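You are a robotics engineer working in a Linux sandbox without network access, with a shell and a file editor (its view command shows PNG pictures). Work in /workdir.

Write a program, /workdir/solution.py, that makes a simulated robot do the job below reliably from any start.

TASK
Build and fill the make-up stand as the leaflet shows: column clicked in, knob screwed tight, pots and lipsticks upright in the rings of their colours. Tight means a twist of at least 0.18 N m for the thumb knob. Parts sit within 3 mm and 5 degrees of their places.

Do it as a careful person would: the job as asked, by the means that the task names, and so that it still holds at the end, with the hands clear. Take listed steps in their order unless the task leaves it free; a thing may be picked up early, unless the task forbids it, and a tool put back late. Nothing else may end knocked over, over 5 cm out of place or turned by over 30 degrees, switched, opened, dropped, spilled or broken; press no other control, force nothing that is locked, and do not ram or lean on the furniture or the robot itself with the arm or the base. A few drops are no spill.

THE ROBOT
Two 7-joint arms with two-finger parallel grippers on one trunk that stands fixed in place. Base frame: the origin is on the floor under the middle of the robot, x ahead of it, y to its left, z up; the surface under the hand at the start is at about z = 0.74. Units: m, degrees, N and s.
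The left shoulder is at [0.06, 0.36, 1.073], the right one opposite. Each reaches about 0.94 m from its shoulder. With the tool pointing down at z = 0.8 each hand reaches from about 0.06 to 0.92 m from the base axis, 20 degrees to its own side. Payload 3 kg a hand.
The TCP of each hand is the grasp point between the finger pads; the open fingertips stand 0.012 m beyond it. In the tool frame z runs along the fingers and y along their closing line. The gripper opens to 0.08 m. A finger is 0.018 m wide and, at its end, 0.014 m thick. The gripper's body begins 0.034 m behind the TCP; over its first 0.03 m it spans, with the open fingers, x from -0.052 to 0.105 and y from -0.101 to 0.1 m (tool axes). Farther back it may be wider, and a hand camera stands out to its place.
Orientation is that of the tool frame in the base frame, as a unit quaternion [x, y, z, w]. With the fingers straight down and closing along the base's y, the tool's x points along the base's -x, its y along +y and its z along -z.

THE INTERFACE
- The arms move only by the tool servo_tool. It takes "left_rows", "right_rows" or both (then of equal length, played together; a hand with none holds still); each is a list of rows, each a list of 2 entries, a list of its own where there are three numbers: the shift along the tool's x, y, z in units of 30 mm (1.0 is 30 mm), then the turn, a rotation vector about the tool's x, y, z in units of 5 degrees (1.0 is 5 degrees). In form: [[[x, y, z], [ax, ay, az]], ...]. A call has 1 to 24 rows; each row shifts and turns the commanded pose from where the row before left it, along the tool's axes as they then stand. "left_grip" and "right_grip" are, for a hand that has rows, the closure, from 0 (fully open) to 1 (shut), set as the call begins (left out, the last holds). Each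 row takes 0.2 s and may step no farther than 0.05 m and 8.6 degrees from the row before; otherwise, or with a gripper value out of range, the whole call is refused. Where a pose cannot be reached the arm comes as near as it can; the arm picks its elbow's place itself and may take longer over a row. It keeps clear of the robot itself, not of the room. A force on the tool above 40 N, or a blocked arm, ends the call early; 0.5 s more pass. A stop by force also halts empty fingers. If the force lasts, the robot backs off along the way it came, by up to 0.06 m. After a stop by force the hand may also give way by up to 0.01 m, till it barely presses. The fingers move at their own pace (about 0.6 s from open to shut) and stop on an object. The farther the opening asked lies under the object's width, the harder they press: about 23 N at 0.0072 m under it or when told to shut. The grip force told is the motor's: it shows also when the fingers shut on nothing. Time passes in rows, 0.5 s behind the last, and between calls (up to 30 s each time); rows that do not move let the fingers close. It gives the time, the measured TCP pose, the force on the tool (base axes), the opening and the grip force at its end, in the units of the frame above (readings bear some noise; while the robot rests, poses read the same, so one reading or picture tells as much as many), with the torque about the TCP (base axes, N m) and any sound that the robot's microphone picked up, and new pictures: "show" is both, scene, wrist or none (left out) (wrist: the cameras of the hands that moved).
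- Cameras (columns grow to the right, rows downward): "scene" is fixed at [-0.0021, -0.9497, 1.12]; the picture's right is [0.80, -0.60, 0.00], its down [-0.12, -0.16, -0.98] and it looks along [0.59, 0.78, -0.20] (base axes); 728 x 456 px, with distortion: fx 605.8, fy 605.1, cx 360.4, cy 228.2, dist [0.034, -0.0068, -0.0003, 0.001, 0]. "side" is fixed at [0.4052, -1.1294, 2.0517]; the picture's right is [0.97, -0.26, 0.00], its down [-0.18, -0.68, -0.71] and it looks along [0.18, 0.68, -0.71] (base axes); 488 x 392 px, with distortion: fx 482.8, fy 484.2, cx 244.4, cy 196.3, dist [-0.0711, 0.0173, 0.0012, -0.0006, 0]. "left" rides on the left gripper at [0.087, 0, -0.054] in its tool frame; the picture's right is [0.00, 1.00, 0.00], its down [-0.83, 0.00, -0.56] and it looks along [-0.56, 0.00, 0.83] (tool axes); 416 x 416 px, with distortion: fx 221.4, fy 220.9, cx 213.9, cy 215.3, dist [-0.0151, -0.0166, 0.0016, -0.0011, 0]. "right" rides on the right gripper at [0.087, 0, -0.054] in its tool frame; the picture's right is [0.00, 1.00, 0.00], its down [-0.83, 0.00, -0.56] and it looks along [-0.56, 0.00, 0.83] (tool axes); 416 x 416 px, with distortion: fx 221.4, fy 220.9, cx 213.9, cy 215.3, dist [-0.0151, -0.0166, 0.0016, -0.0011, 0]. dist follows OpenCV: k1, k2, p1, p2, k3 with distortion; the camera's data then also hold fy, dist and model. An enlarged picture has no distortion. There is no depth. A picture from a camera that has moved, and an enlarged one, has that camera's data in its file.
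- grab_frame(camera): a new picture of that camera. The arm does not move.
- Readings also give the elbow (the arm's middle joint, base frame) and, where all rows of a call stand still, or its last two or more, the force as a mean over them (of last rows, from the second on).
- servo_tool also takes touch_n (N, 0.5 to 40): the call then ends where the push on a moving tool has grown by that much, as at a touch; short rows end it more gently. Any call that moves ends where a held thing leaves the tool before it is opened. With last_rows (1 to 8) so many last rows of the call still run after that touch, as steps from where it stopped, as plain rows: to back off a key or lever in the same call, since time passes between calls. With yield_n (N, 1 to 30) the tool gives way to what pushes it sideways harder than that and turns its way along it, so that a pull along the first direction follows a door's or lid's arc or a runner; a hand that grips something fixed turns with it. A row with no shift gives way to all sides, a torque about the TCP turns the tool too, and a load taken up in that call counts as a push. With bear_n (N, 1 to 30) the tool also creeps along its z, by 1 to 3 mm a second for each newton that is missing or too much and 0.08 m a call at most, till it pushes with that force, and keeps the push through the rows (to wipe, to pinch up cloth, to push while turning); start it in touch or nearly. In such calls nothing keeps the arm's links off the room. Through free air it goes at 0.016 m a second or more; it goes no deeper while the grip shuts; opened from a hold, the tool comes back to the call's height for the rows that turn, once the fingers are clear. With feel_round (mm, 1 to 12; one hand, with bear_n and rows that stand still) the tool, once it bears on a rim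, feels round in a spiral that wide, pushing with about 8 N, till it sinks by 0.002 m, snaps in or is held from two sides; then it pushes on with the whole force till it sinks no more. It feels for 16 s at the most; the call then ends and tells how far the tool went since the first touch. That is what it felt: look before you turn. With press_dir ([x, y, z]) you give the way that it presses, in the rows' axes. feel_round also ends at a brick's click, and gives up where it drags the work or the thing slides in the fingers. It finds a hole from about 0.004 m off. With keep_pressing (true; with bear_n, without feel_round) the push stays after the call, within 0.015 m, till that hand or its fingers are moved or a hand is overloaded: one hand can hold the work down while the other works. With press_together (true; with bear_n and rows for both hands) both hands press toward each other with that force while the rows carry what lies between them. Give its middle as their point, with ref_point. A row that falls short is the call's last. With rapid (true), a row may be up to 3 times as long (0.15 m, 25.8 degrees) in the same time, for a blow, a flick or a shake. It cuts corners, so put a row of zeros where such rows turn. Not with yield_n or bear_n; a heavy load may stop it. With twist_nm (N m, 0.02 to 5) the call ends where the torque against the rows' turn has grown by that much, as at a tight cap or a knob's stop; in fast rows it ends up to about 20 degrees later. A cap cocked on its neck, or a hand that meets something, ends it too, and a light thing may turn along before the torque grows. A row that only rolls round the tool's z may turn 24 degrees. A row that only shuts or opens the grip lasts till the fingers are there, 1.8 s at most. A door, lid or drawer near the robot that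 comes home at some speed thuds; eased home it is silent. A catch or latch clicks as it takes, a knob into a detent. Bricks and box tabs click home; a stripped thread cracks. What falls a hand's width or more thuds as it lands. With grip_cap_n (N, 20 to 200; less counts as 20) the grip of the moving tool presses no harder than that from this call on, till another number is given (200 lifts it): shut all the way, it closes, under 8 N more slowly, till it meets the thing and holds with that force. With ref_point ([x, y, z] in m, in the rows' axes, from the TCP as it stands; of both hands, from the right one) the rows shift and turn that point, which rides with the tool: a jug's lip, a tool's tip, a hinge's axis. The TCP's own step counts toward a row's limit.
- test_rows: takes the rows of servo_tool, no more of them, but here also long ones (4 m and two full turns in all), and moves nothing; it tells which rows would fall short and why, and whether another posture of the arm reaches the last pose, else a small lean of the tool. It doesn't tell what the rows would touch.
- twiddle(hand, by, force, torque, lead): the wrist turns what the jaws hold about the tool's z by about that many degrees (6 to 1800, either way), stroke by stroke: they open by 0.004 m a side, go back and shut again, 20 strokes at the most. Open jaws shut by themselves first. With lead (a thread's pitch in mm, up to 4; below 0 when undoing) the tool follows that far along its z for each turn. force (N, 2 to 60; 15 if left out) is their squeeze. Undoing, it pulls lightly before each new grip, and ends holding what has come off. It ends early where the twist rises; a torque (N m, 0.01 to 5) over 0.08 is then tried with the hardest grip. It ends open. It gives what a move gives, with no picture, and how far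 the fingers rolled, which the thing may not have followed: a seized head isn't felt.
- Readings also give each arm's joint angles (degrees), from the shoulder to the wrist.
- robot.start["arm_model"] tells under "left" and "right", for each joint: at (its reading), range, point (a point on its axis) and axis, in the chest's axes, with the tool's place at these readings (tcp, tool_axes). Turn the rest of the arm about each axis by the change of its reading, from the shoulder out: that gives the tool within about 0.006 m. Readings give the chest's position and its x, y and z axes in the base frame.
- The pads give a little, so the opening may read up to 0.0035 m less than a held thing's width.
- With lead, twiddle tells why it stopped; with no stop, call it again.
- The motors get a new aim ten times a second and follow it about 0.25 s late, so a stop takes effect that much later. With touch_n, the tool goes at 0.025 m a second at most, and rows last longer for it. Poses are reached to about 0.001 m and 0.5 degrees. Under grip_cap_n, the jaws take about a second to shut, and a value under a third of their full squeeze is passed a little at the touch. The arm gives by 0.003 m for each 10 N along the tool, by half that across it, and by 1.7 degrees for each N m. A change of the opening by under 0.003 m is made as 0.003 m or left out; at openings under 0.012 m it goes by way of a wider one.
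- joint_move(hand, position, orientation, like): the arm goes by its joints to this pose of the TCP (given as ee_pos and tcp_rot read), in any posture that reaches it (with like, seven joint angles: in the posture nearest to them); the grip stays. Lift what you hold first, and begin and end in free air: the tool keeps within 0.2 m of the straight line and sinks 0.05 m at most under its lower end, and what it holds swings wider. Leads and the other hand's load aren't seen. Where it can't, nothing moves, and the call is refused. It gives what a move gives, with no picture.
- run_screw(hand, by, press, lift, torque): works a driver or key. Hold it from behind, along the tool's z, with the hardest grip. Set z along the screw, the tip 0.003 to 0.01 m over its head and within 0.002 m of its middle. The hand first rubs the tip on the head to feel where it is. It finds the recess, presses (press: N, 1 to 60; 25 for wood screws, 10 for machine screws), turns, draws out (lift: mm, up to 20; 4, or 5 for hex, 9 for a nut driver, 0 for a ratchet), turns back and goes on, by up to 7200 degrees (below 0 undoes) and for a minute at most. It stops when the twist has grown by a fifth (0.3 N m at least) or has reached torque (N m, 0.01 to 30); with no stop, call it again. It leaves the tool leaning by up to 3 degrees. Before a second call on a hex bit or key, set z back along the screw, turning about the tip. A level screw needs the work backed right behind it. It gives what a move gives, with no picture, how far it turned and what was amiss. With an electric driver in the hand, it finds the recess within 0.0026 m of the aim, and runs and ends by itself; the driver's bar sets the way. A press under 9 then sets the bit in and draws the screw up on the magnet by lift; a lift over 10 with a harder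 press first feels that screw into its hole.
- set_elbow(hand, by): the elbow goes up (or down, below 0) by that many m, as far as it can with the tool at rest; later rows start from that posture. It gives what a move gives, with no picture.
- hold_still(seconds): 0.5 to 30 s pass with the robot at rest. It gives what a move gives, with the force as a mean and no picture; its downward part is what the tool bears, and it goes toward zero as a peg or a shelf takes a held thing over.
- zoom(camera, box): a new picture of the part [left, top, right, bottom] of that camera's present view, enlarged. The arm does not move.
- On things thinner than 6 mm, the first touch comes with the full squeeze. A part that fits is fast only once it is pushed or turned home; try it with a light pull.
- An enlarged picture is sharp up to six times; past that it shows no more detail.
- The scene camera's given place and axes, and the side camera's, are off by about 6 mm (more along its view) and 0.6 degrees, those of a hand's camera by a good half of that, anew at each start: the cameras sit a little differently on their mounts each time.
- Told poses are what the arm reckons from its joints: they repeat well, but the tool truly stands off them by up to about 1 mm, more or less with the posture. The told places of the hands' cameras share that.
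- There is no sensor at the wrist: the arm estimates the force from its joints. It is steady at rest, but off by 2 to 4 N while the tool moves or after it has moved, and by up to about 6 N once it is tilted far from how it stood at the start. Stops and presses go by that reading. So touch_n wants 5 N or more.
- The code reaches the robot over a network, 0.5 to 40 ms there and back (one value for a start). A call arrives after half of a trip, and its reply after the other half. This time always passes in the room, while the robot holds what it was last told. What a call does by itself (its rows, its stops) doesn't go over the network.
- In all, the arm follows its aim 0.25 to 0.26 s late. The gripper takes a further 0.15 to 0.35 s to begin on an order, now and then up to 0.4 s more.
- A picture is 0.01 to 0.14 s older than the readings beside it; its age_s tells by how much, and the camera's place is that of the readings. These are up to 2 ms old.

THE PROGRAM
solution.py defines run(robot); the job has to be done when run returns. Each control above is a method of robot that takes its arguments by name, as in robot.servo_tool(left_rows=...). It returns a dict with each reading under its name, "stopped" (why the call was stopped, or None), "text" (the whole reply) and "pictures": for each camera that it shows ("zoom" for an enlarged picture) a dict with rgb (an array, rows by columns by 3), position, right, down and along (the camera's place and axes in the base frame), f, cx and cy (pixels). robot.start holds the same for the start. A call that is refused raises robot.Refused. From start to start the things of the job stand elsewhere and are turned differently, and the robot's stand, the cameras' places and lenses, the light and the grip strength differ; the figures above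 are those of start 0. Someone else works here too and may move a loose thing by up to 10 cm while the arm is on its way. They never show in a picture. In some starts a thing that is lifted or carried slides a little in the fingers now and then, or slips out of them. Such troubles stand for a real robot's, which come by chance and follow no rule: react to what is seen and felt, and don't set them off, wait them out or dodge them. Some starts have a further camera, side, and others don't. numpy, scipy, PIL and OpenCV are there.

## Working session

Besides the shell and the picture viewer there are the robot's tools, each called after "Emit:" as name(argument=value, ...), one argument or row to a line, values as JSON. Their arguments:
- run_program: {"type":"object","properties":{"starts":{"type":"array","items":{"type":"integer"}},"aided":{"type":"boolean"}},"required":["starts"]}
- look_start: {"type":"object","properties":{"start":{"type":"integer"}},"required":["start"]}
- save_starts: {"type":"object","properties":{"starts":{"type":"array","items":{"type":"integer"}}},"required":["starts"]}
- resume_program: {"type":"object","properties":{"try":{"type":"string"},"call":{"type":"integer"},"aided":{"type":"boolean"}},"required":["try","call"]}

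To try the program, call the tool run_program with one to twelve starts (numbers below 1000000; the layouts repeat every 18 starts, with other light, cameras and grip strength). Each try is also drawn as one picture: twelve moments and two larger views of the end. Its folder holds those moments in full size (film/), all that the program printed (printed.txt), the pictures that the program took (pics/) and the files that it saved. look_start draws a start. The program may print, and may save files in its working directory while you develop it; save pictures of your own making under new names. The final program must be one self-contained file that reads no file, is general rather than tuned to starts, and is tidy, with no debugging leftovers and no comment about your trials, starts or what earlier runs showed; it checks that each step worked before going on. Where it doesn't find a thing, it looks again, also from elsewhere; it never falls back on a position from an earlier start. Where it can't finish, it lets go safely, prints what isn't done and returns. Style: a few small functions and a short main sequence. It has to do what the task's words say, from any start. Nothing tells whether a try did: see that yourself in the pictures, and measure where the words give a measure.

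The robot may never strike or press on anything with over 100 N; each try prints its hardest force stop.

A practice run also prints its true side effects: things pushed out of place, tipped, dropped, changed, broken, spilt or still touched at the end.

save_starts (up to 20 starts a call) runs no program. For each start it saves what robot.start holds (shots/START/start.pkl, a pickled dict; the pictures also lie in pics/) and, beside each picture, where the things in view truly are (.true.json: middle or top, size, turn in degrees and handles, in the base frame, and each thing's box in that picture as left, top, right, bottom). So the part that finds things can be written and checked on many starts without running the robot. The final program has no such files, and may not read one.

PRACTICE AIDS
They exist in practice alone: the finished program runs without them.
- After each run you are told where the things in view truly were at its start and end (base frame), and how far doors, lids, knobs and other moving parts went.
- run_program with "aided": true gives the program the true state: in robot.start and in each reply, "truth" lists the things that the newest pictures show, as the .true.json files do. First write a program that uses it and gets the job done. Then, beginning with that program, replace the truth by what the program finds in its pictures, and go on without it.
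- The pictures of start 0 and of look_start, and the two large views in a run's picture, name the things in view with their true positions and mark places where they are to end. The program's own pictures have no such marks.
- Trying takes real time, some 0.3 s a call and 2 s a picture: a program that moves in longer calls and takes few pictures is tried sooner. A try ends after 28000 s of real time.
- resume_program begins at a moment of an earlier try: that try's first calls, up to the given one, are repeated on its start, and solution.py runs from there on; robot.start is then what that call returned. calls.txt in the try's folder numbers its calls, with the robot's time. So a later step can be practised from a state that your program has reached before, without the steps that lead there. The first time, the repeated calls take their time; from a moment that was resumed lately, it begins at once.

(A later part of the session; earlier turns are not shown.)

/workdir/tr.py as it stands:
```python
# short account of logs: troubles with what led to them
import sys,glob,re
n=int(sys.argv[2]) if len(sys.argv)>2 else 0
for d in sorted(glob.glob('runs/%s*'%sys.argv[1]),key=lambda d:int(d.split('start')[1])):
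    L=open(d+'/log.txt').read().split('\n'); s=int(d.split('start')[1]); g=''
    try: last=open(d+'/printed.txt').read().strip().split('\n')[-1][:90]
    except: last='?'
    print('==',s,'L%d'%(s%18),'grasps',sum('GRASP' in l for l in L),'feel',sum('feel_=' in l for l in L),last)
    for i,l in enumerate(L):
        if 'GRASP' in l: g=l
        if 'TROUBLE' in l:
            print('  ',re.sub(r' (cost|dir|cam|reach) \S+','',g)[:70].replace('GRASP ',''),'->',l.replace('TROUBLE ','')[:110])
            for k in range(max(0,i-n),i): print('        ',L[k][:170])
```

Emit:
run_program(
  starts=[127,129,130,132,133,135,136,138,140,143],
)

```text
start 127: the program ran to its end; ended at 1459 s after 645 calls; force stops 0; side effects: stand divider2 on the floor; picture: runs/020_start127/film.png
truly, at the start (base frame, m): stand base middle [0.783, 0.086, 0.759], turned 155.0 degrees; pink balm pot middle [0.753, -0.145, 0.765], turned 117.0 degrees; green balm pot middle [0.917, -0.125, 0.758], turned 18.0 degrees; pink balm pot middle [0.828, -0.284, 0.765], turned -75.0 degrees; green balm pot middle [0.763, -0.272, 0.765], turned 11.0 degrees; bamboo divider middle [0.63, 0.496, 0.782], turned 7.0 degrees; bamboo divider middle [0.637, 0.439, 0.782], turned 7.0 degrees; bamboo divider middle [0.644, 0.381, 0.782], turned 7.0 degrees; bamboo divider middle [0.65, 0.323, 0.782], turned 7.0 degrees; upper deck middle [0.769, 0.474, 0.762], turned -83.0 degrees; red-cased lipstick middle [0.637, -0.232, 0.783], turned -166.0 degrees; purple-cased lipstick middle [0.67, -0.118, 0.783], turned -170.0 degrees; orange-cased lipstick middle [0.701, -0.277, 0.783], turned -91.0 degrees; red-cased lipstick middle [0.815, -0.15, 0.783], turned -55.0 degrees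; purple-cased lipstick middle [0.684, -0.17, 0.783], turned 91.0 degrees; orange-cased lipstick middle [0.575, -0.233, 0.776], turned 175.0 degrees
truly, at the end (base frame, m): stand base middle [0.655, 0.031, 0.759], turned 151.0 degrees; pink balm pot middle [0.601, 0.016, 0.776], turned 133.0 degrees; green balm pot middle [0.917, -0.125, 0.758], turned 18.0 degrees; pink balm pot middle [0.709, 0.046, 0.776], turned 136.0 degrees; green balm pot middle [0.671, -0.024, 0.776], turned 16.0 degrees; bamboo divider middle [0.611, 0.056, 0.793], turned -29.0 degrees; bamboo divider middle [0.68, 0.075, 0.793], turned -119.0 degrees; bamboo divider middle [0.669, 0.51, 0.002], turned -68.0 degrees; bamboo divider middle [0.713, -0.001, 0.809], turned 151.0 degrees; upper deck middle [0.747, 0.487, 0.762], turned -82.0 degrees; red-cased lipstick middle [0.637, -0.232, 0.783], turned -166.0 degrees; purple-cased lipstick middle [0.67, -0.118, 0.783], turned -170.0 degrees; orange-cased lipstick middle [0.701, -0.277, 0.783], turned -91.0 degrees; red-cased lipstick middle [0.815, -0.15, 0.783], turned -55.0 degrees; purple-cased lipstick middle [0.684, -0.17, 0.783], turned 91.0 degrees; orange-cased lipstick middle [0.575, -0.233, 0.776], turned 175.0 degrees
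Looking again: the left hand did not get there.
Looking again: the green pot has slipped out of the fingers.
Looking again: the divider has slipped out of the fingers.
Looking again: the divider is not where it was.
Looking again: the divider is not in its seat.
Looking again: the fingers missed the divider.
Looking again: the right hand did not get there.
Looking again: the divider is not where it was.
Looking again: the right hand did not get there.
Looking again: the divider is not to be seen.
Looking again: the divider has shifted in the fingers.
Looking again: the right hand did not get there.
Not done: divider, divider, deck, knob, red lipstick, purple lipstick, orange lipstick, red lipstick, purple lipstick, orange lipstick.

start 129: the program ran to its end; ended at 2523 s after 1205 calls; force stops 0; side effects: none; picture: runs/020_start129/film.png
truly, at the start (base frame, m): stand base middle [0.712, 0.107, 0.759], turned 54.0 degrees; pink balm pot middle [0.748, -0.116, 0.765], turned -146.0 degrees; green balm pot middle [0.922, -0.143, 0.758], turned 77.0 degrees; pink balm pot middle [0.832, -0.285, 0.765], turned -74.0 degrees; green balm pot middle [0.811, -0.21, 0.765], turned -144.0 degrees; bamboo divider middle [0.632, 0.487, 0.782], turned -2.0 degrees; bamboo divider middle [0.63, 0.429, 0.782], turned -2.0 degrees; bamboo divider middle [0.629, 0.371, 0.782], turned -2.0 degrees; bamboo divider middle [0.627, 0.313, 0.782], turned -2.0 degrees; upper deck middle [0.767, 0.443, 0.762], turned -92.0 degrees; red-cased lipstick middle [0.585, -0.192, 0.776], turned 51.0 degrees; purple-cased lipstick middle [0.59, -0.144, 0.776], turned 165.0 degrees; orange-cased lipstick middle [0.705, -0.28, 0.783], turned -90.0 degrees;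 red-cased lipstick middle [0.58, -0.246, 0.776], turned -159.0 degrees; purple-cased lipstick middle [0.897, -0.289, 0.776], turned 87.0 degrees; orange-cased lipstick middle [0.77, -0.296, 0.783], turned 121.0 degrees
truly, at the end (base frame, m): stand base middle [0.65, 0.042, 0.759], turned 56.0 degrees; pink balm pot middle [0.639, 0.098, 0.776], turned -16.0 degrees; green balm pot middle [0.595, 0.032, 0.776], turned 42.0 degrees; pink balm pot middle [0.661, -0.013, 0.776], turned -167.0 degrees; green balm pot middle [0.706, 0.054, 0.776], turned 106.0 degrees; bamboo divider middle [0.693, 0.014, 0.793], turned -34.0 degrees; bamboo divider middle [0.607, 0.071, 0.793], turned -33.0 degrees; bamboo divider middle [0.621, -0.001, 0.793], turned -123.0 degrees; bamboo divider middle [0.679, 0.085, 0.793], turned -123.0 degrees; upper deck middle [0.651, 0.042, 0.858], turned -124.0 degrees; red-cased lipstick middle [0.678, 0.083, 0.886], turned 63.0 degrees; purple-cased lipstick middle [0.672, -0.002, 0.886], turned 99.0 degrees; orange-cased lipstick middle [0.7, 0.039, 0.886], turned 85.0 degrees; red-cased lipstick middle [0.624, 0.002, 0.886], turned -134.0 degrees; purple-cased lipstick middle [0.629, 0.087, 0.886], turned 37.0 degrees; orange-cased lipstick middle [0.602, 0.046, 0.886], turned 88.0 degrees
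Looking again: the stand is not where it was.
Looking again: the column is not where it was.
Looking again: the right hand did not get there.
Looking again: the stand is not where it was.
Looking again: the divider does not go in.
Looking again: the divider does not go in.
Looking again: the divider does not go in.
Looking again: the divider has shifted in the fingers.
Looking again: the divider does not go in.
The stand is built and filled.

start 130: the program ran to its end; ended at 2188 s after 1003 calls; force stops 0; side effects: none; picture: runs/020_start130/film.png
truly, at the start (base frame, m): stand base middle [0.756, 0.163, 0.759], turned -1.0 degrees; pink balm pot middle [0.78, -0.085, 0.765], turned -120.0 degrees; green balm pot middle [0.926, -0.22, 0.758], turned 152.0 degrees; pink balm pot middle [0.832, -0.235, 0.765], turned -74.0 degrees; green balm pot middle [0.805, -0.158, 0.765], turned 139.0 degrees; bamboo divider middle [0.652, 0.546, 0.782], turned 0.0 degrees; bamboo divider middle [0.653, 0.488, 0.782], turned 0.0 degrees; bamboo divider middle [0.653, 0.43, 0.782], turned 0.0 degrees; bamboo divider middle [0.653, 0.372, 0.782], turned 0.0 degrees; upper deck middle [0.789, 0.508, 0.762], turned -90.0 degrees; red-cased lipstick middle [0.763, -0.249, 0.783], turned -98.0 degrees; purple-cased lipstick middle [0.671, -0.099, 0.783], turned -145.0 degrees; orange-cased lipstick middle [0.573, -0.232, 0.776], turned 41.0 degrees; red-cased lipstick middle [0.621, -0.22, 0.783], turned -93.0 degrees; purple-cased lipstick middle [0.572, -0.114, 0.776], turned 40.0 degrees; orange-cased lipstick middle [0.716, -0.208, 0.783], turned -149.0 degrees
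truly, at the end (base frame, m): stand base middle [0.632, 0.077, 0.759], turned -7.0 degrees; pink balm pot middle [0.586, 0.042, 0.776], turned 7.0 degrees; green balm pot middle [0.926, -0.22, 0.758], turned 152.0 degrees; pink balm pot middle [0.836, -0.241, 0.765], turned -71.0 degrees; green balm pot middle [0.597, 0.122, 0.776], turned -160.0 degrees; bamboo divider middle [0.58, 0.084, 0.793], turned -7.0 degrees; bamboo divider middle [0.617, 0.023, 0.807], turned 76.0 degrees; bamboo divider middle [0.638, 0.128, 0.793], turned -97.0 degrees; bamboo divider middle [0.683, 0.07, 0.793], turned -7.0 degrees; upper deck middle [0.778, 0.507, 0.762], turned -93.0 degrees; red-cased lipstick middle [0.768, -0.259, 0.783], turned -94.0 degrees; purple-cased lipstick middle [0.668, -0.113, 0.783], turned -142.0 degrees; orange-cased lipstick middle [0.573, -0.232, 0.776], turned 41.0 degrees; red-cased lipstick middle [0.624, -0.237, 0.783], turned -90.0 degrees; purple-cased lipstick middle [0.572, -0.114, 0.776], turned 40.0 degrees; orange-cased lipstick middle [0.719, -0.22, 0.783], turned -146.0 degrees
Looking again: the left hand did not get there.
Looking again: something is in the way to the column.
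Looking again: the green pot has slipped out of the fingers.
Looking again: something is in the way to the green pot.
Looking again: the divider does not go in.
Looking again: the divider does not go in.
Looking again: the divider does not go in.
Looking again: the divider does not go in.
Looking again: the divider is not in its seat.
Looking again: the stand is not where it was.
Looking again: the deck does not go in.
Looking again: the stand is not where it was.
Not done: deck, knob, red lipstick, purple lipstick, orange lipstick, red lipstick, purple lipstick, orange lipstick.

start 132: the program ran to its end; ended at 750 s after 268 calls; force stops 0; side effects: none; picture: runs/020_start132/film.png
truly, at the start (base frame, m): stand base middle [0.707, 0.004, 0.759], turned 133.0 degrees; pink balm pot middle [0.82, -0.254, 0.765], turned 101.0 degrees; green balm pot middle [0.911, -0.285, 0.758], turned -93.0 degrees; pink balm pot middle [0.832, -0.385, 0.765], turned -74.0 degrees; green balm pot middle [0.741, -0.331, 0.765], turned -124.0 degrees; bamboo divider middle [0.64, 0.41, 0.782], turned -1.0 degrees; bamboo divider middle [0.639, 0.352, 0.782], turned -1.0 degrees; bamboo divider middle [0.638, 0.294, 0.782], turned -1.0 degrees; bamboo divider middle [0.637, 0.236, 0.782], turned -1.0 degrees; upper deck middle [0.775, 0.369, 0.762], turned -91.0 degrees; red-cased lipstick middle [0.589, -0.234, 0.776], turned -171.0 degrees; purple-cased lipstick middle [0.684, -0.281, 0.783], turned -105.0 degrees; orange-cased lipstick middle [0.57, -0.326, 0.776], turned -24.0 degrees; red-cased lipstick middle [0.587, -0.377, 0.776], turned -14.0 degrees; purple-cased lipstick middle [0.705, -0.24, 0.783], turned -90.0 degrees; orange-cased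 lipstick middle [0.725, -0.392, 0.783], turned 41.0 degrees
truly, at the end (base frame, m): stand base middle [0.656, -0.004, 0.759], turned 143.0 degrees; pink balm pot middle [0.82, -0.254, 0.765], turned 101.0 degrees; green balm pot middle [0.911, -0.285, 0.758], turned -93.0 degrees; pink balm pot middle [0.832, -0.385, 0.765], turned -74.0 degrees; green balm pot middle [0.741, -0.331, 0.765], turned -124.0 degrees; bamboo divider middle [0.64, 0.41, 0.782], turned -1.0 degrees; bamboo divider middle [0.639, 0.352, 0.782], turned -1.0 degrees; bamboo divider middle [0.638, 0.294, 0.782], turned -1.0 degrees; bamboo divider middle [0.637, 0.236, 0.782], turned -1.0 degrees; upper deck middle [0.775, 0.369, 0.762], turned -91.0 degrees; red-cased lipstick middle [0.589, -0.234, 0.776], turned -171.0 degrees; purple-cased lipstick middle [0.684, -0.281, 0.783], turned -105.0 degrees; orange-cased lipstick middle [0.57, -0.326, 0.776], turned -24.0 degrees; red-cased lipstick middle [0.587, -0.377, 0.776], turned -14.0 degrees; purple-cased lipstick middle [0.705, -0.24, 0.783], turned -90.0 degrees; orange-cased lipstick middle [0.725, -0.392, 0.783], turned 41.0 degrees
Looking again: the fingers missed the column.
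Looking again: the column is out of reach.
Looking again: the column is out of reach.
Looking again: the column is out of reach.
Looking again: the column is out of reach.
Looking again: the column is out of reach.
Looking again: the column is out of reach.
Looking again: the column is out of reach.
Looking again: the column is out of reach.
Looking again: the column is out of reach.
Looking again: the column is out of reach.
Looking again: the column is out of reach.
Not done: column, pink pot, green pot, pink pot, green pot, divider, divider, divider, divider, deck, knob, red lipstick, purple lipstick, orange lipstick, red lipstick, purple lipstick, orange lipstick.

start 133: the program ran to its end; ended at 1646 s after 740 calls; force stops 0; side effects: none; picture: runs/020_start133/film.png
truly, at the start (base frame, m): stand base middle [0.77, 0.045, 0.759], turned -90.0 degrees; pink balm pot middle [0.641, -0.297, 0.765], turned 162.0 degrees; green balm pot middle [0.871, -0.095, 0.758], turned -20.0 degrees; pink balm pot middle [0.804, -0.355, 0.765], turned 33.0 degrees; green balm pot middle [0.793, -0.198, 0.765], turned 173.0 degrees; bamboo divider middle [0.689, 0.47, 0.782], turned 9.0 degrees; bamboo divider middle [0.698, 0.413, 0.782], turned 9.0 degrees; bamboo divider middle [0.708, 0.356, 0.782], turned 9.0 degrees; bamboo divider middle [0.717, 0.299, 0.782], turned 9.0 degrees; upper deck middle [0.829, 0.454, 0.762], turned -81.0 degrees; red-cased lipstick middle [0.747, -0.334, 0.783], turned 57.0 degrees; purple-cased lipstick middle [0.573, -0.223, 0.776], turned 152.0 degrees; orange-cased lipstick middle [0.637, -0.217, 0.783], turned 153.0 degrees; red-cased lipstick middle [0.632, -0.166, 0.783], turned -147.0 degrees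; purple-cased lipstick middle [0.571, -0.289, 0.776], turned 126.0 degrees; orange-cased lipstick middle [0.696, -0.301, 0.783], turned 134.0 degrees
truly, at the end (base frame, m): stand base middle [0.651, 0.001, 0.759], turned -122.0 degrees; pink balm pot middle [0.664, -0.054, 0.776], turned -21.0 degrees; green balm pot middle [0.596, -0.011, 0.776], turned -22.0 degrees; pink balm pot middle [0.638, 0.056, 0.776], turned 91.0 degrees; green balm pot middle [0.706, 0.013, 0.776], turned 36.0 degrees; bamboo divider middle [0.607, 0.029, 0.793], turned -33.0 degrees; bamboo divider middle [0.679, 0.044, 0.793], turned -123.0 degrees; bamboo divider middle [0.695, -0.026, 0.793], turned -33.0 degrees; bamboo divider middle [0.625, -0.042, 0.793], turned 58.0 degrees; upper deck middle [0.652, 0.001, 0.858], turned -123.0 degrees; red-cased lipstick middle [0.625, -0.04, 0.886], turned 113.0 degrees; purple-cased lipstick middle [0.674, -0.043, 0.886], turned 90.0 degrees; orange-cased lipstick middle [0.701, -0.002, 0.886], turned -30.0 degrees; red-cased lipstick middle [0.679, 0.042, 0.886], turned -120.0 degrees; purple-cased lipstick middle [0.63, 0.044, 0.886], turned -118.0 degrees; orange-cased lipstick middle [0.603, 0.004, 0.886], turned 101.0 degrees
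Looking again: the column is not where it was.
Looking again: the fingers missed the green pot.
Looking again: the divider does not go in.
Looking again: the divider is not where it was.
Looking again: the purple lipstick is not where it was.
The stand is built and filled.

start 135: the program ran to its end; ended at 2532 s after 1196 calls; force stops 1, the hardest at 58 N; side effects: none; picture: runs/020_start135/film.png
truly, at the start (base frame, m): stand base middle [0.697, 0.163, 0.759], turned -104.0 degrees; pink balm pot middle [0.574, -0.075, 0.758], turned 147.0 degrees; green balm pot middle [0.834, 0.006, 0.758], turned -18.0 degrees; pink balm pot middle [0.832, -0.235, 0.765], turned -74.0 degrees; green balm pot middle [0.744, -0.175, 0.765], turned 104.0 degrees; bamboo divider middle [0.662, 0.537, 0.782], turned 0.0 degrees; bamboo divider middle [0.662, 0.479, 0.782], turned 0.0 degrees; bamboo divider middle [0.662, 0.421, 0.782], turned 0.0 degrees; bamboo divider middle [0.662, 0.363, 0.782], turned 0.0 degrees; upper deck middle [0.798, 0.498, 0.762], turned -90.0 degrees; red-cased lipstick middle [0.583, -0.179, 0.776], turned 154.0 degrees; purple-cased lipstick middle [0.65, -0.09, 0.783], turned -90.0 degrees; orange-cased lipstick middle [0.585, -0.26, 0.776], turned -54.0 degrees; red-cased lipstick middle [0.711, -0.255, 0.783], turned 49.0 degrees; purple-cased lipstick middle [0.705, -0.09, 0.783], turned -90.0 degrees; orange-cased lipstick middle [0.747, -0.121, 0.783], turned -45.0 degrees
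truly, at the end (base frame, m): stand base middle [0.648, 0.071, 0.759], turned -148.0 degrees; pink balm pot middle [0.66, 0.126, 0.776], turned -70.0 degrees; green balm pot middle [0.834, 0.006, 0.758], turned -17.0 degrees; pink balm pot middle [0.635, 0.016, 0.776], turned 86.0 degrees; green balm pot middle [0.593, 0.083, 0.776], turned -8.0 degrees; bamboo divider middle [0.691, 0.098, 0.793], turned -148.0 degrees; bamboo divider middle [0.642, 0.484, 0.787], turned -92.0 degrees; bamboo divider middle [0.599, 0.042, 0.811], turned 24.0 degrees; bamboo divider middle [0.731, 0.377, 0.76], turned -6.0 degrees; upper deck middle [0.769, 0.465, 0.762], turned -92.0 degrees; red-cased lipstick middle [0.583, -0.179, 0.776], turned 154.0 degrees; purple-cased lipstick middle [0.649, -0.094, 0.783], turned -89.0 degrees; orange-cased lipstick middle [0.585, -0.26, 0.776], turned -54.0 degrees; red-cased lipstick middle [0.712, -0.258, 0.783], turned 50.0 degrees; purple-cased lipstick middle [0.704, -0.093, 0.783], turned -89.0 degrees; orange-cased lipstick middle [0.746, -0.123, 0.783], turned -44.0 degrees
Looking again: the green pot has slipped out of the fingers.
Looking again: the stand is not where it was.
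Looking again: the stand is not where it was.
Looking again: the divider does not go in.
Looking again: the divider does not go in.
Looking again: the divider does not go in.
Looking again: the divider does not go in.
Looking again: the divider has shifted in the fingers.
Looking again: the divider does not go in.
Looking again: the divider does not go in.
Looking again: the divider sits badly in the hand.
Looking again: the divider is not where it was.
Not done: divider, divider, divider, deck, knob, red lipstick, purple lipstick, orange lipstick, red lipstick, purple lipstick, orange lipstick.

start 136: the program ran to its end; ended at 2084 s after 925 calls; force stops 0; side effects: none; picture: runs/020_start136/film.png
truly, at the start (base frame, m): stand base middle [0.759, 0.023, 0.759], turned 29.0 degrees; pink balm pot middle [0.812, -0.2, 0.765], turned -159.0 degrees; green balm pot middle [0.933, -0.169, 0.758], turned 113.0 degrees; pink balm pot middle [0.92, -0.339, 0.758], turned -131.0 degrees; green balm pot middle [0.806, -0.338, 0.765], turned 72.0 degrees; bamboo divider middle [0.623, 0.434, 0.782], turned 0.0 degrees; bamboo divider middle [0.624, 0.376, 0.782], turned 0.0 degrees; bamboo divider middle [0.624, 0.318, 0.782], turned 0.0 degrees; bamboo divider middle [0.624, 0.26, 0.782], turned 0.0 degrees; upper deck middle [0.76, 0.395, 0.762], turned -90.0 degrees; red-cased lipstick middle [0.672, -0.279, 0.783], turned 120.0 degrees; purple-cased lipstick middle [0.583, -0.34, 0.776], turned 70.0 degrees; orange-cased lipstick middle [0.732, -0.203, 0.783], turned -13.0 degrees; red-cased lipstick middle [0.646, -0.355, 0.783], turned 107.0 degrees; purple-cased lipstick middle [0.582, -0.183, 0.776], turned 39.0 degrees;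 orange-cased lipstick middle [0.742, -0.244, 0.783], turned 167.0 degrees
truly, at the end (base frame, m): stand base middle [0.645, 0.005, 0.759], turned 58.0 degrees; pink balm pot middle [0.658, -0.051, 0.776], turned 95.0 degrees; green balm pot middle [0.589, -0.008, 0.776], turned 81.0 degrees; pink balm pot middle [0.632, 0.06, 0.776], turned 165.0 degrees; green balm pot middle [0.7, 0.018, 0.776], turned -5.0 degrees; bamboo divider middle [0.688, -0.022, 0.793], turned 148.0 degrees; bamboo divider middle [0.617, -0.039, 0.793], turned 58.0 degrees; bamboo divider middle [0.672, 0.048, 0.793], turned -122.0 degrees; bamboo divider middle [0.601, 0.032, 0.793], turned -32.0 degrees; upper deck middle [0.645, 0.005, 0.858], turned -122.0 degrees; red-cased lipstick middle [0.619, -0.037, 0.886], turned -165.0 degrees; purple-cased lipstick middle [0.581, -0.34, 0.776], turned 71.0 degrees; orange-cased lipstick middle [0.694, 0.004, 0.886], turned -13.0 degrees; red-cased lipstick middle [0.671, 0.046, 0.886], turned 178.0 degrees; purple-cased lipstick middle [0.668, -0.038, 0.886], turned -23.0 degrees; orange-cased lipstick middle [0.596, 0.007, 0.886], turned 59.0 degrees
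Looking again: the left hand did not get there.
Looking again: the right hand did not get there.
Looking again: the right hand did not get there.
Looking again: the right hand did not get there.
Looking again: the right hand did not get there.
Looking again: the right hand did not get there.
Looking again: the right hand did not get there.
Looking again: the right hand did not get there.
Looking again: the right hand did not get there.
Looking again: the right hand did not get there.
Looking again: the purple lipstick is not to be seen.
Looking again: the right hand did not get there.
Not done: purple lipstick.

start 138: the program ran to its end; ended at 1090 s after 397 calls; force stops 0; side effects: none; picture: runs/020_start138/film.png
truly, at the start (base frame, m): stand base middle [0.72, -0.04, 0.759], turned 66.0 degrees; pink balm pot middle [0.58, -0.252, 0.758], turned 69.0 degrees; green balm pot middle [0.936, -0.197, 0.758], turned 148.0 degrees; pink balm pot middle [0.801, -0.376, 0.765], turned 70.0 degrees; green balm pot middle [0.574, -0.326, 0.758], turned 72.0 degrees; bamboo divider middle [0.681, 0.411, 0.782], turned 3.0 degrees; bamboo divider middle [0.684, 0.353, 0.782], turned 3.0 degrees; bamboo divider middle [0.687, 0.295, 0.782], turned 3.0 degrees; bamboo divider middle [0.69, 0.238, 0.782], turned 3.0 degrees; upper deck middle [0.819, 0.38, 0.762], turned -87.0 degrees; red-cased lipstick middle [0.729, -0.318, 0.783], turned 151.0 degrees; purple-cased lipstick middle [0.65, -0.24, 0.783], turned -90.0 degrees; orange-cased lipstick middle [0.699, -0.28, 0.783], turned 5.0 degrees; red-cased lipstick middle [0.746, -0.357, 0.783], turned -56.0 degrees; purple-cased lipstick middle [0.587, -0.391, 0.776], turned -131.0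 degrees; orange-cased lipstick middle [0.662, -0.275, 0.783], turned 10.0 degrees
truly, at the end (base frame, m): stand base middle [0.649, -0.009, 0.759], turned 56.0 degrees; pink balm pot middle [0.58, -0.252, 0.758], turned 69.0 degrees; green balm pot middle [0.936, -0.197, 0.758], turned 148.0 degrees; pink balm pot middle [0.801, -0.376, 0.765], turned 70.0 degrees; green balm pot middle [0.574, -0.326, 0.758], turned 72.0 degrees; bamboo divider middle [0.681, 0.411, 0.782], turned 3.0 degrees; bamboo divider middle [0.684, 0.353, 0.782], turned 3.0 degrees; bamboo divider middle [0.687, 0.295, 0.782], turned 3.0 degrees; bamboo divider middle [0.69, 0.238, 0.782], turned 3.0 degrees; upper deck middle [0.819, 0.38, 0.762], turned -87.0 degrees; red-cased lipstick middle [0.729, -0.318, 0.783], turned 151.0 degrees; purple-cased lipstick middle [0.65, -0.24, 0.783], turned -90.0 degrees; orange-cased lipstick middle [0.699, -0.28, 0.783], turned 5.0 degrees; red-cased lipstick middle [0.746, -0.357, 0.783], turned -56.0 degrees; purple-cased lipstick middle [0.587, -0.391, 0.776], turned -131.0 degrees; orange-cased lipstick middle [0.662, -0.275, 0.783], turned 10.0 degrees
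Looking again: the stand is not where it was.
Looking again: the column sits badly in the hand.
Looking again: the column is not where it was.
Looking again: the column sits badly in the hand.
Looking again: the column is not where it was.
Looking again: the column is not where it was.
Looking again: something is in the way to the column.
Looking again: the column is not where it was.
Looking again: the column is not where it was.
Looking again: the column is not where it was.
Looking again: the column is not where it was.
Looking again: the column is not where it was.
Not done: column, pink pot, green pot, pink pot, green pot, divider, divider, divider, divider, deck, knob, red lipstick, purple lipstick, orange lipstick, red lipstick, purple lipstick, orange lipstick.

start 140: the simulator could not run this start; take another

start 143: the program ran to its end; ended at 2347 s after 1154 calls; force stops 1, the hardest at 40 N; side effects: stand divider0 on the floor; picture: runs/020_start143/film.png
truly, at the start (base frame, m): stand base middle [0.705, 0.072, 0.759], turned -117.0 degrees; pink balm pot middle [0.78, -0.135, 0.765], turned -120.0 degrees; green balm pot middle [0.896, -0.061, 0.758], turned -56.0 degrees; pink balm pot middle [0.896, -0.305, 0.758], turned 125.0 degrees; green balm pot middle [0.824, -0.202, 0.765], turned 91.0 degrees; bamboo divider middle [0.683, 0.518, 0.782], turned 5.0 degrees; bamboo divider middle [0.688, 0.46, 0.782], turned 5.0 degrees; bamboo divider middle [0.693, 0.402, 0.782], turned 5.0 degrees; bamboo divider middle [0.698, 0.344, 0.782], turned 5.0 degrees; upper deck middle [0.822, 0.49, 0.762], turned -85.0 degrees; red-cased lipstick middle [0.773, -0.2, 0.783], turned 156.0 degrees; purple-cased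 lipstick middle [0.801, -0.31, 0.783], turned 148.0 degrees; orange-cased lipstick middle [0.626, -0.278, 0.783], turned -175.0 degrees; red-cased lipstick middle [0.58, -0.297, 0.776], turned -121.0 degrees; purple-cased lipstick middle [0.635, -0.181, 0.783], turned -125.0 degrees; orange-cased lipstick middle [0.571, -0.152, 0.776], turned 41.0 degrees
truly, at the end (base frame, m): stand base middle [0.698, 0.017, 0.759], turned -130.0 degrees; pink balm pot middle [0.694, 0.073, 0.776], turned -176.0 degrees; green balm pot middle [0.755, 0.022, 0.776], turned 82.0 degrees; pink balm pot middle [0.736, -0.417, 0.758], turned -121.0 degrees; green balm pot middle [0.642, 0.012, 0.776], turned -128.0 degrees; bamboo divider middle [0.278, -0.034, 0.002], turned -88.0 degrees; bamboo divider middle [0.696, 0.449, 0.761], turned 94.0 degrees; bamboo divider middle [0.732, 0.057, 0.793], turned -130.0 degrees; bamboo divider middle [0.663, -0.025, 0.798], turned 140.0 degrees; upper deck middle [0.821, 0.491, 0.762], turned -85.0 degrees; red-cased lipstick middle [0.773, -0.207, 0.783], turned 157.0 degrees; purple-cased lipstick middle [0.803, -0.316, 0.783], turned 149.0 degrees; orange-cased lipstick middle [0.627, -0.286, 0.783], turned -174.0 degrees; red-cased lipstick middle [0.58, -0.297, 0.776], turned -121.0 degrees; purple-cased lipstick middle [0.635, -0.189, 0.783], turned -125.0 degrees; orange-cased lipstick middle [0.571, -0.152, 0.776], turned 41.0 degrees
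Looking again: the pink pot is not where it was.
Looking again: the divider has shifted in the fingers.
Looking again: the stand is not where it was.
Looking again: the divider does not go in.
Looking again: the divider does not go in.
Looking again: the divider does not go in.
Looking again: the divider does not go in.
Looking again: the fingers missed the divider.
Looking again: the divider is not where it was.
Looking again: the fingers missed the divider.
Looking again: the divider does not go in.
Looking again: the divider is not where it was.
Not done: divider, divider, deck, knob, red lipstick, purple lipstick, orange lipstick, red lipstick, purple lipstick, orange lipstick.
```

```bash
cd /workdir && python3 tr.py 020 3 2>&1 | cut -c1-175 | sed -n '1,135p'
```

```text
== 127 L1 grasps 15 feel 0 Not done: divider, divider, deck, knob, red lipstick, purple lipstick, orange lipstick, re
   [76] column left tilt 40 at (805.3 167.4 759.3) -> [79] the left hand did not get there elbow y 0.413
         [68] lower -0.7 (-0.3 0.3) Fz 0
         [73] lower 0.5 (0.3 0.2) Fz -0
         [76] GRASP column left cost 3.0 tilt 40 dir 20 cam 20 reach 0.648 at (805.3 167.4 759.3)
   [128] green pot right tilt 0 at (762.3 -272.8 776.7) -> [137] the green pot has slipped out of the fingers elbow y 0.413
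         [132] fit pot m0.97 (-0.7 2.0 1.7) (-0.0 -0.0 0.0) at (761.6 -270.9 749.4) 
         [135] lower -0.3 (-0.3 0.1) Fz 0
         [137]    servo r  (761.3 -270.0 842.0) F (-0.2 -0.3 1.5) w30.0 the held thing left the tool 
   [263] divider left tilt 0 at (596.7 387.6 810.0) -> [271] the divider has slipped out of the fingers elbow y 0.413
         [266] fit divider m0.36 (-0.5 -0.4 0.2) (0.0 0.0 3.4) at (623.2 389.1 747.2) 
         [269] lower 0.3 (-0.1 -0.3) Fz 0
         [271]    servo l  (596.3 385.6 891.1) F (0.3 -0.1 0.8) w0.0 the held thing left the tool 
   [323] divider left tilt 15 at (601.8 332.7 809.6) -> [359] the divider is not where it was elbow y 0.425
         [354] seat divider m0.50 (-2.0 2.7 0.1) (1.6 -0.2 -0.0) at (624.9 -22.0 759.6) 
         [354] NUDGE divider
         [359] failed divider m0.18 (4.0 3.0 -0.1) (0.0 -0.0 2.8) at (952.0 -150.7 742.3) 
   [384] divider right tilt 3 at (617.3 -35.7 833.3) -> [414] the divider is not in its seat elbow y 0.425
         [410] lower -1.8 (-0.5 -0.3) Fz 2
         [414] fit base m0.75 (0.5 0.2 -0.8) (0.0 -0.0 0.2) at (658.7 31.0 757.9) 
         [414] seat divider m0.63 (0.5 0.5 8.7) (0.8 -0.5 -0.0) at (703.6 4.4 766.5) 
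   [438] divider right tilt 15 at (597.6 -264.8 803.3) -> [445] the fingers missed the divider elbow y 0.425
         [438] GRASP divider right cost 4.6 tilt 15 dir 91 cam -89 reach 0.466 at (597.6 -264.8 803.3)
         [441] fit divider m0.45 (1.2 -0.8 -0.1) (-0.0 -0.0 -1.0) at (598.6 -238.6 740.2) 
         [444] lower -0.0 (0.3 0.2) Fz 3
   [438] divider right tilt 15 at (597.6 -264.8 803.3) -> [472] the right hand did not get there elbow y 0.425
         [469] survey seat divider m0.06 True (-0.4 0.2 2.0)
         [469] SURVEY 12 loose 7 filled; down: [('divider', '(771.3 -52.4 744.7)')]
         [469] NUDGE divider
   [438] divider right tilt 15 at (597.6 -264.8 803.3) -> [501] the divider is not where it was elbow y 0.425
         [497] SURVEY 13 loose 7 filled; down: [('divider', '(919.6 -181.1 742.3)'), ('divider', '(943.5 -87.0 742.4)')]
         [497] NUDGE divider
         [501] failed divider m0.10 (1.4 -2.1 -0.1) (-0.0 -0.0 -1.1) at (924.2 -148.3 742.2) 
   [438] divider right tilt 15 at (597.6 -264.8 803.3) -> [529] the right hand did not get there elbow y 0.425
         [526] survey seat divider m0.08 True (0.6 -0.1 -0.1)
         [526] SURVEY 12 loose 7 filled; down: [('divider', '(770.1 -50.9 744.8)')]
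         [526] NUDGE divider
   [438] divider right tilt 15 at (597.6 -264.8 803.3) -> [554] the divider is not to be seen elbow y 0.425
         [554] survey seat divider m0.64 True (-0.3 -0.1 -5.9)
         [554] survey seat divider m0.09 True (-0.4 0.1 2.8)
         [554] SURVEY 11 loose 7 filled; down: []
   [574] divider left tilt 2 at (701.9 2.7 832.1) -> [609] the divider has shifted in the fingers elbow y 0.425
         [607] lower 20.9 (0.7 -0.0) Fz 0
         [608] lower 20.8 (0.6 0.1) Fz 1
         [609] failed divider m0.00 (-0.0 0.0 0.0) (-0.0 -0.0 -0.0)  
   [574] divider left tilt 2 at (701.9 2.7 832.1) -> [638] the right hand did not get there elbow y 0.425
         [635] survey seat divider m0.10 True (0.5 0.3 -2.4)
         [635] SURVEY 13 loose 7 filled; down: [('divider', '(770.7 -50.1 744.5)'), ('divider', '(912.8 -184.5 742.2)')]
         [635] NUDGE divider
== 129 L3 grasps 30 feel 2 The stand is built and filled.
   [23] base left tilt 0 at (619.3 132.5 780.8) -> [35] the stand is not where it was elbow y 0.389
         [26] fit base m0.83 (1.7 1.8 -0.6) (0.0 0.0 -0.1) at (711.5 108.8 758.3) 
         [29] lower -0.1 (0.1 0.3) Fz -2
         [35] failed base m0.03 (-0.2 1.4 -0.2) (0.0 -0.0 -0.1) at (647.3 17.6 758.2) 
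   [112] column left tilt 40 at (674.7 192.6 759.3) -> [115] the column is not where it was elbow y 0.402
         [109] lower 2.9 (0.7 0.2) Fz -0
         [112] GRASP column left cost 3.0 tilt 40 dir -160 cam -160 reach 0.687 at (674.7 192.6 759.3)
         [115] failed column m0.11 (84.9 32.8 0.4) (45.4 -117.7 -126.2) at (684.5 198.1 757.4) #3 (m0 0.10)
   [250] green pot right tilt 40 at (920.6 -145.7 774.7) -> [253] the right hand did not get there elbow y 0.502
         [250] fit base m0.75 (0.6 -0.5 -0.3) (-0.0 0.0 -0.2) at (648.4 15.7 757.8) 
         [250] seat pot m0.66 (0.1 0.2 2.7) (-0.1 -0.4 -0.0) at (659.0 -40.1 760.4) 
         [250] GRASP green pot right cost 13.8 tilt 40 dir 15 cam 15 reach 0.714 at (920.6 -145.7 774.7)
   [378] divider left tilt 0 at (603.4 487.9 810.2) -> [418] the stand is not where it was elbow y 0.502
         [412] lower 24.0 (0.6 -0.2) Fz 2
         [413] held divider m0.43 (0.0 -0.1 10.6) (0.1 -1.8 1.2)  #2 (m0 0.36)
         [418] failed base m0.22 (1.0 -0.3 -0.9) (0.0 -0.0 2.6) at (651.9 11.5 758.4) 
   [444] divider left tilt 15 at (600.0 371.4 810.3) -> [538] the divider does not go in elbow y 0.502
         [535] lower 19.2 (0.5 0.1) Fz 2
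         [536] lower 19.1 (0.5 -0.3) Fz 0
         [537] held divider m0.85 (0.3 -0.1 -0.3) (0.0 0.6 0.2)  
   [564] divider left tilt 28 at (650.8 369.1 810.6) -> [658] the divider does not go in elbow y 0.502
         [655] lower 22.8 (0.1 -0.2) Fz -2
         [656] lower 19.5 (0.1 -0.1) Fz 0
         [657] held divider m0.79 (-0.4 0.0 0.2) (-0.0 -1.2 0.1)  
   [684] divider left tilt 0 at (598.4 370.5 809.3) -> [778] the divider does not go in elbow y 0.502
         [775] lower 19.8 (-0.2 -0.2) Fz -2
         [776] lower 19.5 (-0.2 -0.3) Fz -1
         [777] held divider m0.85 (0.1 -0.0 -0.5) (-0.0 0.4 0.2)  
   [833] divider left tilt 0 at (681.2 487.6 810.5) -> [867] the divider has shifted in the fingers elbow y 0.502
         [865] lower 24.0 (1.0 0.2) Fz -2
         [866] lower 18.4 (-0.2 0.3) Fz -2
         [867] failed divider m0.00 (0.0 0.0 0.0) (-0.0 -0.0 0.0)  
   [893] divider left tilt 0 at (648.1 486.7 810.3) -> [946] the divider does not go in elbow y 0.502
         [940] fit base m0.73 (0.3 -0.1 -0.5) (0.0 0.0 0.1) at (654.9 41.8 758.8) 
         [944] lower 2.9 (-0.5 -0.5) Fz 0
         [945] held divider m0.84 (0.1 0.1 -0.3) (0.1 -0.4 0.1)  
== 130 L4 grasps 19 feel 17 Not done: deck, knob, red lipstick, purple lipstick, orange lipstick, red lipstick, purple
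   [50] column left tilt 40 at (786.4 236.4 759.3) -> [53] the left hand did not get there elbow y 0.386
         [42] lower -0.4 (-0.1 -0.5) Fz 2
         [47] lower 0.5 (1.1 -0.8) Fz 1
         [50] GRASP column left cost 3.7 tilt 40 dir -100 cam -100 reach 0.682 at (786.4 236.4 759.3)
   [73] column left tilt 40 at (782.2 219.1 758.3) -> [78] something is in the way to the column elbow y 0.446
         [73] GRASP column left cost 4.5 tilt 40 dir -90 cam -90 reach 0.661 at (782.2 219.1 758.3)
         [76] fit column m0.67 (-5.0 2.7 1.8) (-0.0 -0.0 -1.3) at (776.5 143.8 760.1) 
         [78] lower 29.0 (1.1 0.9) Fz 0
   [156] green pot right tilt 0 at (804.2 -159.1 777.4) -> [166] the green pot has slipped out of the fingers elbow y 0.446
         [162] lower -0.2 (0.1 -0.4) Fz 0
         [165] held pot m0.86 (-0.9 0.0 2.3) (0.0 -0.1 -0.0)  
         [166]    servo r  (636.7 121.2 829.9) F (1.1 1.7 -0.1) w0.0 the held thing left the tool heard: thud
   [191] green pot right tilt 30 at (923.5 -221.6 774.5) -> [197] something is in the way to the green pot elbow y 0.483
         [191] GRASP green pot right cost 8.8 tilt 30 dir 15 cam -165 reach 0.714 at (923.5 -221.6 774.5)
         [195] fit pot m0.77 (-1.6 0.3 0.1) (0.0 0.0 -0.0) at (924.3 -220.6 740.3) 
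         [197] lower 13.8 (-0.1 0.5) Fz 1
   [251] divider left tilt 0 at (601.0 449.6 810.4) -> [344] the divider does not go in elbow y 0.483
         [341] lower 13.8 (-0.6 -0.5) Fz 2
         [342] lower 13.7 (-0.7 -0.5) Fz 2
         [343] held divider m0.90 (0.0 -0.0 -2.0) (-0.3 -1.1 0.0)  
   [370] divider left tilt 15 at (604.6 507.7 809.8) -> [443] the divider does not go in elbow y 0.483
         [440] lower 0.5 (0.1 0.3) Fz 2
         [441] held divider m0.58 (0.0 -0.1 -1.4) (0.1 -3.6 -0.0)  
         [442] held divider m0.66 (-0.1 -0.0 -0.8) (-0.0 -2.9 -0.1)  
   [525] divider left tilt 0 at (629.0 502.4 809.2) -> [617] the divider does not go in elbow y 0.483
         [614] lower 19.7 (0.0 0.1) Fz 1
         [615] lower 19.6 (0.1 0.2) Fz 1
         [616] held divider m0.87 (-0.1 -0.0 0.1) (-0.1 0.1 -0.1)  
   [644] divider left tilt 28 at (684.4 497.3 810.5) -> [711] the divider does not go in elbow y 0.483
         [708] lower 5.2 (0.6 0.4) Fz 3
         [709] lower 5.3 (0.4 0.1) Fz 2
         [710] held divider m0.95 (0.2 0.0 -0.2) (-0.0 0.2 -0.0)  
   [737] divider left tilt 0 at (629.1 383.7 809.3) -> [767] the divider is not in its seat elbow y 0.483
         [763] lower 1.1 (-0.2 -0.1) Fz 1
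         [767] fit base m0.82 (-1.1 0.8 0.2) (-0.0 0.0 0.2) at (619.6 38.4 758.5) 
         [767] seat divider m0.84 (-0.1 -0.0 5.4) (0.4 0.1 -0.0) at (665.4 13.9 764.1) 
   [819] deck left tilt 0 at (774.2 506.1 773.2) -> [831] the stand is not where it was elbow y 0.483
         [826] lower 0.4 (-0.6 -0.3) Fz 1
         [829] held deck m0.64 (0.1 -0.1 1.5) (-0.0 0.2 -0.0)  
         [831] failed base m0.22 (1.2 5.5 0.3) (0.0 -0.0 -2.1) at (625.4 44.7 758.0) 
   [857] deck left tilt 0 at (774.3 506.6 772.7) -> [922] the deck does not go in elbow y 0.483
         [919] lower 2.8 (-0.1 0.0) Fz 2
         [920]    servo l bear_=8 feel_=4 (610.1 66.5 872.4) F (7.0 2.5 6.9) w31.7  the left tool went since the first touch: [-0.003, 0.0068, -0.0002]
         [921] held deck m0.52 (-0.1 -0.1 -1.0) (0.2 4.8 -1.3)  
   [948] deck left tilt 0 at (776.1 505.1 773.3) -> [994] the stand is not where it was elbow y 0.483
         [988]    servo l bear_=8 feel_=4 (631.2 78.3 878.7) F (1.8 -5.8 5.9) w31.4  the left tool went since the first touch: [0.0073, 0.0039, -0.0014]
         [989] held deck m0.69 (0.5 0.0 -0.1) (0.0 -3.9 1.4)  
         [994] failed base m0.18 (2.1 -1.7 -0.2) (0.0 -0.0 0.6) at (616.0 69.6 758.4) 
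```

```bash
cd /workdir && sed -n '/\[444\] GRASP/,/\[538\]/p' runs/020_start129/log.txt | cut -c1-150 | head -32; sed -n '/\[251\] GRASP/,/\[344\]/p' runs/020_start130/log.txt | cut -c1-150 | head -24; ls runs/020_start129/ | grep jpg | sed -n '1,60p' | tr '\n' ' '
```

```text
[444] GRASP divider left cost 2.5 tilt 15 dir -2 cam 178 reach 0.417 at (600.0 371.4 810.3)
[447] fit divider m0.82 (-0.4 -0.6 0.4) (0.0 0.0 0.2) at (626.5 369.8 747.8) 
[450] lower -0.5 (-0.0 0.5) Fz 1
[453] held divider m0.79 (0.1 0.0 0.7) (-0.1 0.1 -0.2)  
[455] fit base m0.82 (1.3 -0.8 1.9) (0.0 -0.0 -0.9) at (661.4 26.7 760.3) 
[459] held divider m0.75 (1.4 0.1 4.9) (0.0 1.0 0.0)  #2 (m0 0.67)
[460] fit base m0.80 (-0.3 0.3 -1.4) (0.0 0.0 -0.1) at (661.1 27.0 758.9) 
[464] lower 1.0 (0.2 0.1) Fz -0
[465] held divider m0.77 (-0.0 0.0 -0.3) (0.1 0.6 -0.0)  
[467] lower 0.5 (-0.3 0.4) Fz -0
[469] lower 17.4 (-1.2 -1.9) Fz -2
[471] lower 20.4 (-1.3 -0.7) Fz -0
[473] lower 12.6 (0.9 -0.5) Fz -1
[475] lower 14.4 (-0.2 1.0) Fz 1
[477] lower 16.3 (0.7 -0.3) Fz -1
[478] lower 16.3 (0.6 -0.4) Fz -1
[479] held divider m0.77 (0.1 -0.1 -1.1) (-0.1 -1.3 -0.0)  
[484] fit base m0.79 (0.8 0.4 -0.3) (0.0 -0.0 0.1) at (661.9 27.4 758.6) 
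[488] held divider m0.73 (-0.0 0.0 -1.0) (0.1 1.0 -0.0)  
[489] fit base m0.83 (0.1 0.1 0.1) (-0.0 -0.0 0.0) at (662.0 27.6 758.7) 
[493] lower 0.2 (0.3 -0.0) Fz 2
[494] held divider m0.73 (-0.2 -0.0 -1.8) (-0.1 1.4 0.1)  
[496] lower 0.4 (0.1 -0.2) Fz 0
[498] lower 20.5 (-0.8 -1.4) Fz -1
[500] lower 23.5 (-0.2 -0.8) Fz -1
[502] lower 20.8 (-0.1 -0.1) Fz -0
[504] lower 22.2 (0.3 0.2) Fz -1
[506] lower 21.8 (0.2 0.2) Fz 1
[507] lower 20.9 (0.7 -0.1) Fz -1
[508] held divider m0.78 (-2.8 -0.0 -0.2) (-0.1 1.7 -0.2)  #1 (m0 0.74)
[513] fit base m0.81 (1.4 1.1 0.1) (0.0 -0.0 0.5) at (663.3 28.6 758.8) 
[517] held divider m0.79 (-1.1 -0.0 3.2) (0.0 1.3 -0.2)  #1 (m0 0.70)
[251] GRASP divider left cost 0.0 tilt 0 dir 159 cam 175 reach 0.464 at (601.0 449.6 810.4)
[254] fit divider m0.82 (-1.9 0.7 0.3) (-0.0 0.0 -0.5) at (626.0 448.1 747.7) 
[257] lower -1.1 (0.6 -0.3) Fz 1
[260] held divider m0.75 (0.3 0.0 11.1) (0.3 1.5 -0.2)  #3 (m0 0.56)
[262] fit base m0.70 (1.8 1.2 -0.1) (-0.0 0.0 -0.5) at (650.8 66.5 759.0) 
[266] held divider m0.79 (0.9 -0.1 -7.3) (-0.0 -2.5 0.1)  #1 (m0 0.64)
[267] fit base m0.68 (-0.8 -0.0 -0.3) (0.0 0.0 0.0) at (650.0 66.5 758.7) 
[271] lower -0.0 (-0.2 0.2) Fz 1
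[272] held divider m0.77 (0.1 -0.1 -1.4) (-0.3 -1.2 0.1)  
[274] lower 0.8 (0.8 0.1) Fz 2
[276] lower 17.9 (0.7 1.8) Fz 2
[278] lower 18.7 (1.3 1.5) Fz 1
[280] lower 13.6 (0.1 0.3) Fz 1
[282] lower 17.4 (0.3 -1.0) Fz 0
[284] lower 18.5 (-0.5 -0.5) Fz 2
[285] lower 18.5 (-0.4 -0.5) Fz 2
[286] held divider m0.77 (0.2 0.0 -0.8) (0.2 -1.2 0.3)  
[291] fit base m0.67 (-1.8 -2.4 0.2) (0.0 0.0 -0.3) at (648.2 64.1 758.8) 
[294] held divider m0.88 (-0.5 0.1 3.0) (-0.2 -0.8 -0.3)  #2 (m0 0.83)
[295] fit base m0.67 (-0.1 -0.1 0.4) (-0.0 0.0 -0.2) at (648.0 64.0 759.2) 
[299] lower -0.5 (0.5 0.4) Fz 2
[300] held divider m0.85 (-0.0 -0.0 -0.6) (0.0 0.5 0.1)  
[302] lower 0.1 (0.0 0.9) Fz 1
[304] lower 22.1 (1.2 1.4) Fz 1
fit_026_base.jpg fit_035_base.jpg fit_061_base.jpg fit_071_base.jpg fit_075_column.jpg fit_1003_base.jpg fit_1003_divider.jpg fit_1006_deck.jpg fit_1012_deck.jpg fit_1014_base.jpg fit_1018_deck.jpg fit_101_column.jpg fit_1029_knob.jpg fit_1035_knob.jpg fit_1037_deck.jpg fit_1041_knob.jpg fit_1042_deck.jpg fit_1058_lipstick.jpg fit_1064_lipstick.jpg fit_1066_deck.jpg fit_1070_lipstick.jpg fit_1071_deck.jpg fit_1079_deck.jpg fit_1079_lipstick.jpg fit_1084_lipstick.jpg fit_1090_lipstick.jpg fit_1092_deck.jpg fit_1096_lipstick.jpg fit_1097_deck.jpg fit_1105_deck.jpg fit_1105_lipstick.jpg fit_1108_lipstick.jpg fit_1114_lipstick.jpg fit_1116_deck.jpg fit_1120_lipstick.jpg fit_1121_deck.jpg fit_1129_deck.jpg fit_1129_lipstick.jpg fit_1133_lipstick.jpg fit_1139_lipstick.jpg fit_1141_deck.jpg fit_1144_lipstick.jpg fit_1145_deck.jpg fit_1153_deck.jpg fit_1153_lipstick.jpg fit_1156_lipstick.jpg fit_115_column.jpg fit_1162_lipstick.jpg fit_1165_deck.jpg fit_1169_lipstick.jpg fit_1170_deck.jpg fit_1178_deck.jpg fit_1178_lipstick.jpg fit_1181_lipstick.jpg fit_1187_lipstick.jpg fit_1189_deck.jpg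 fit_1193_lipstick.jpg fit_1194_deck.jpg fit_1204_deck.jpg fit_1204_lipstick.jpg 
```

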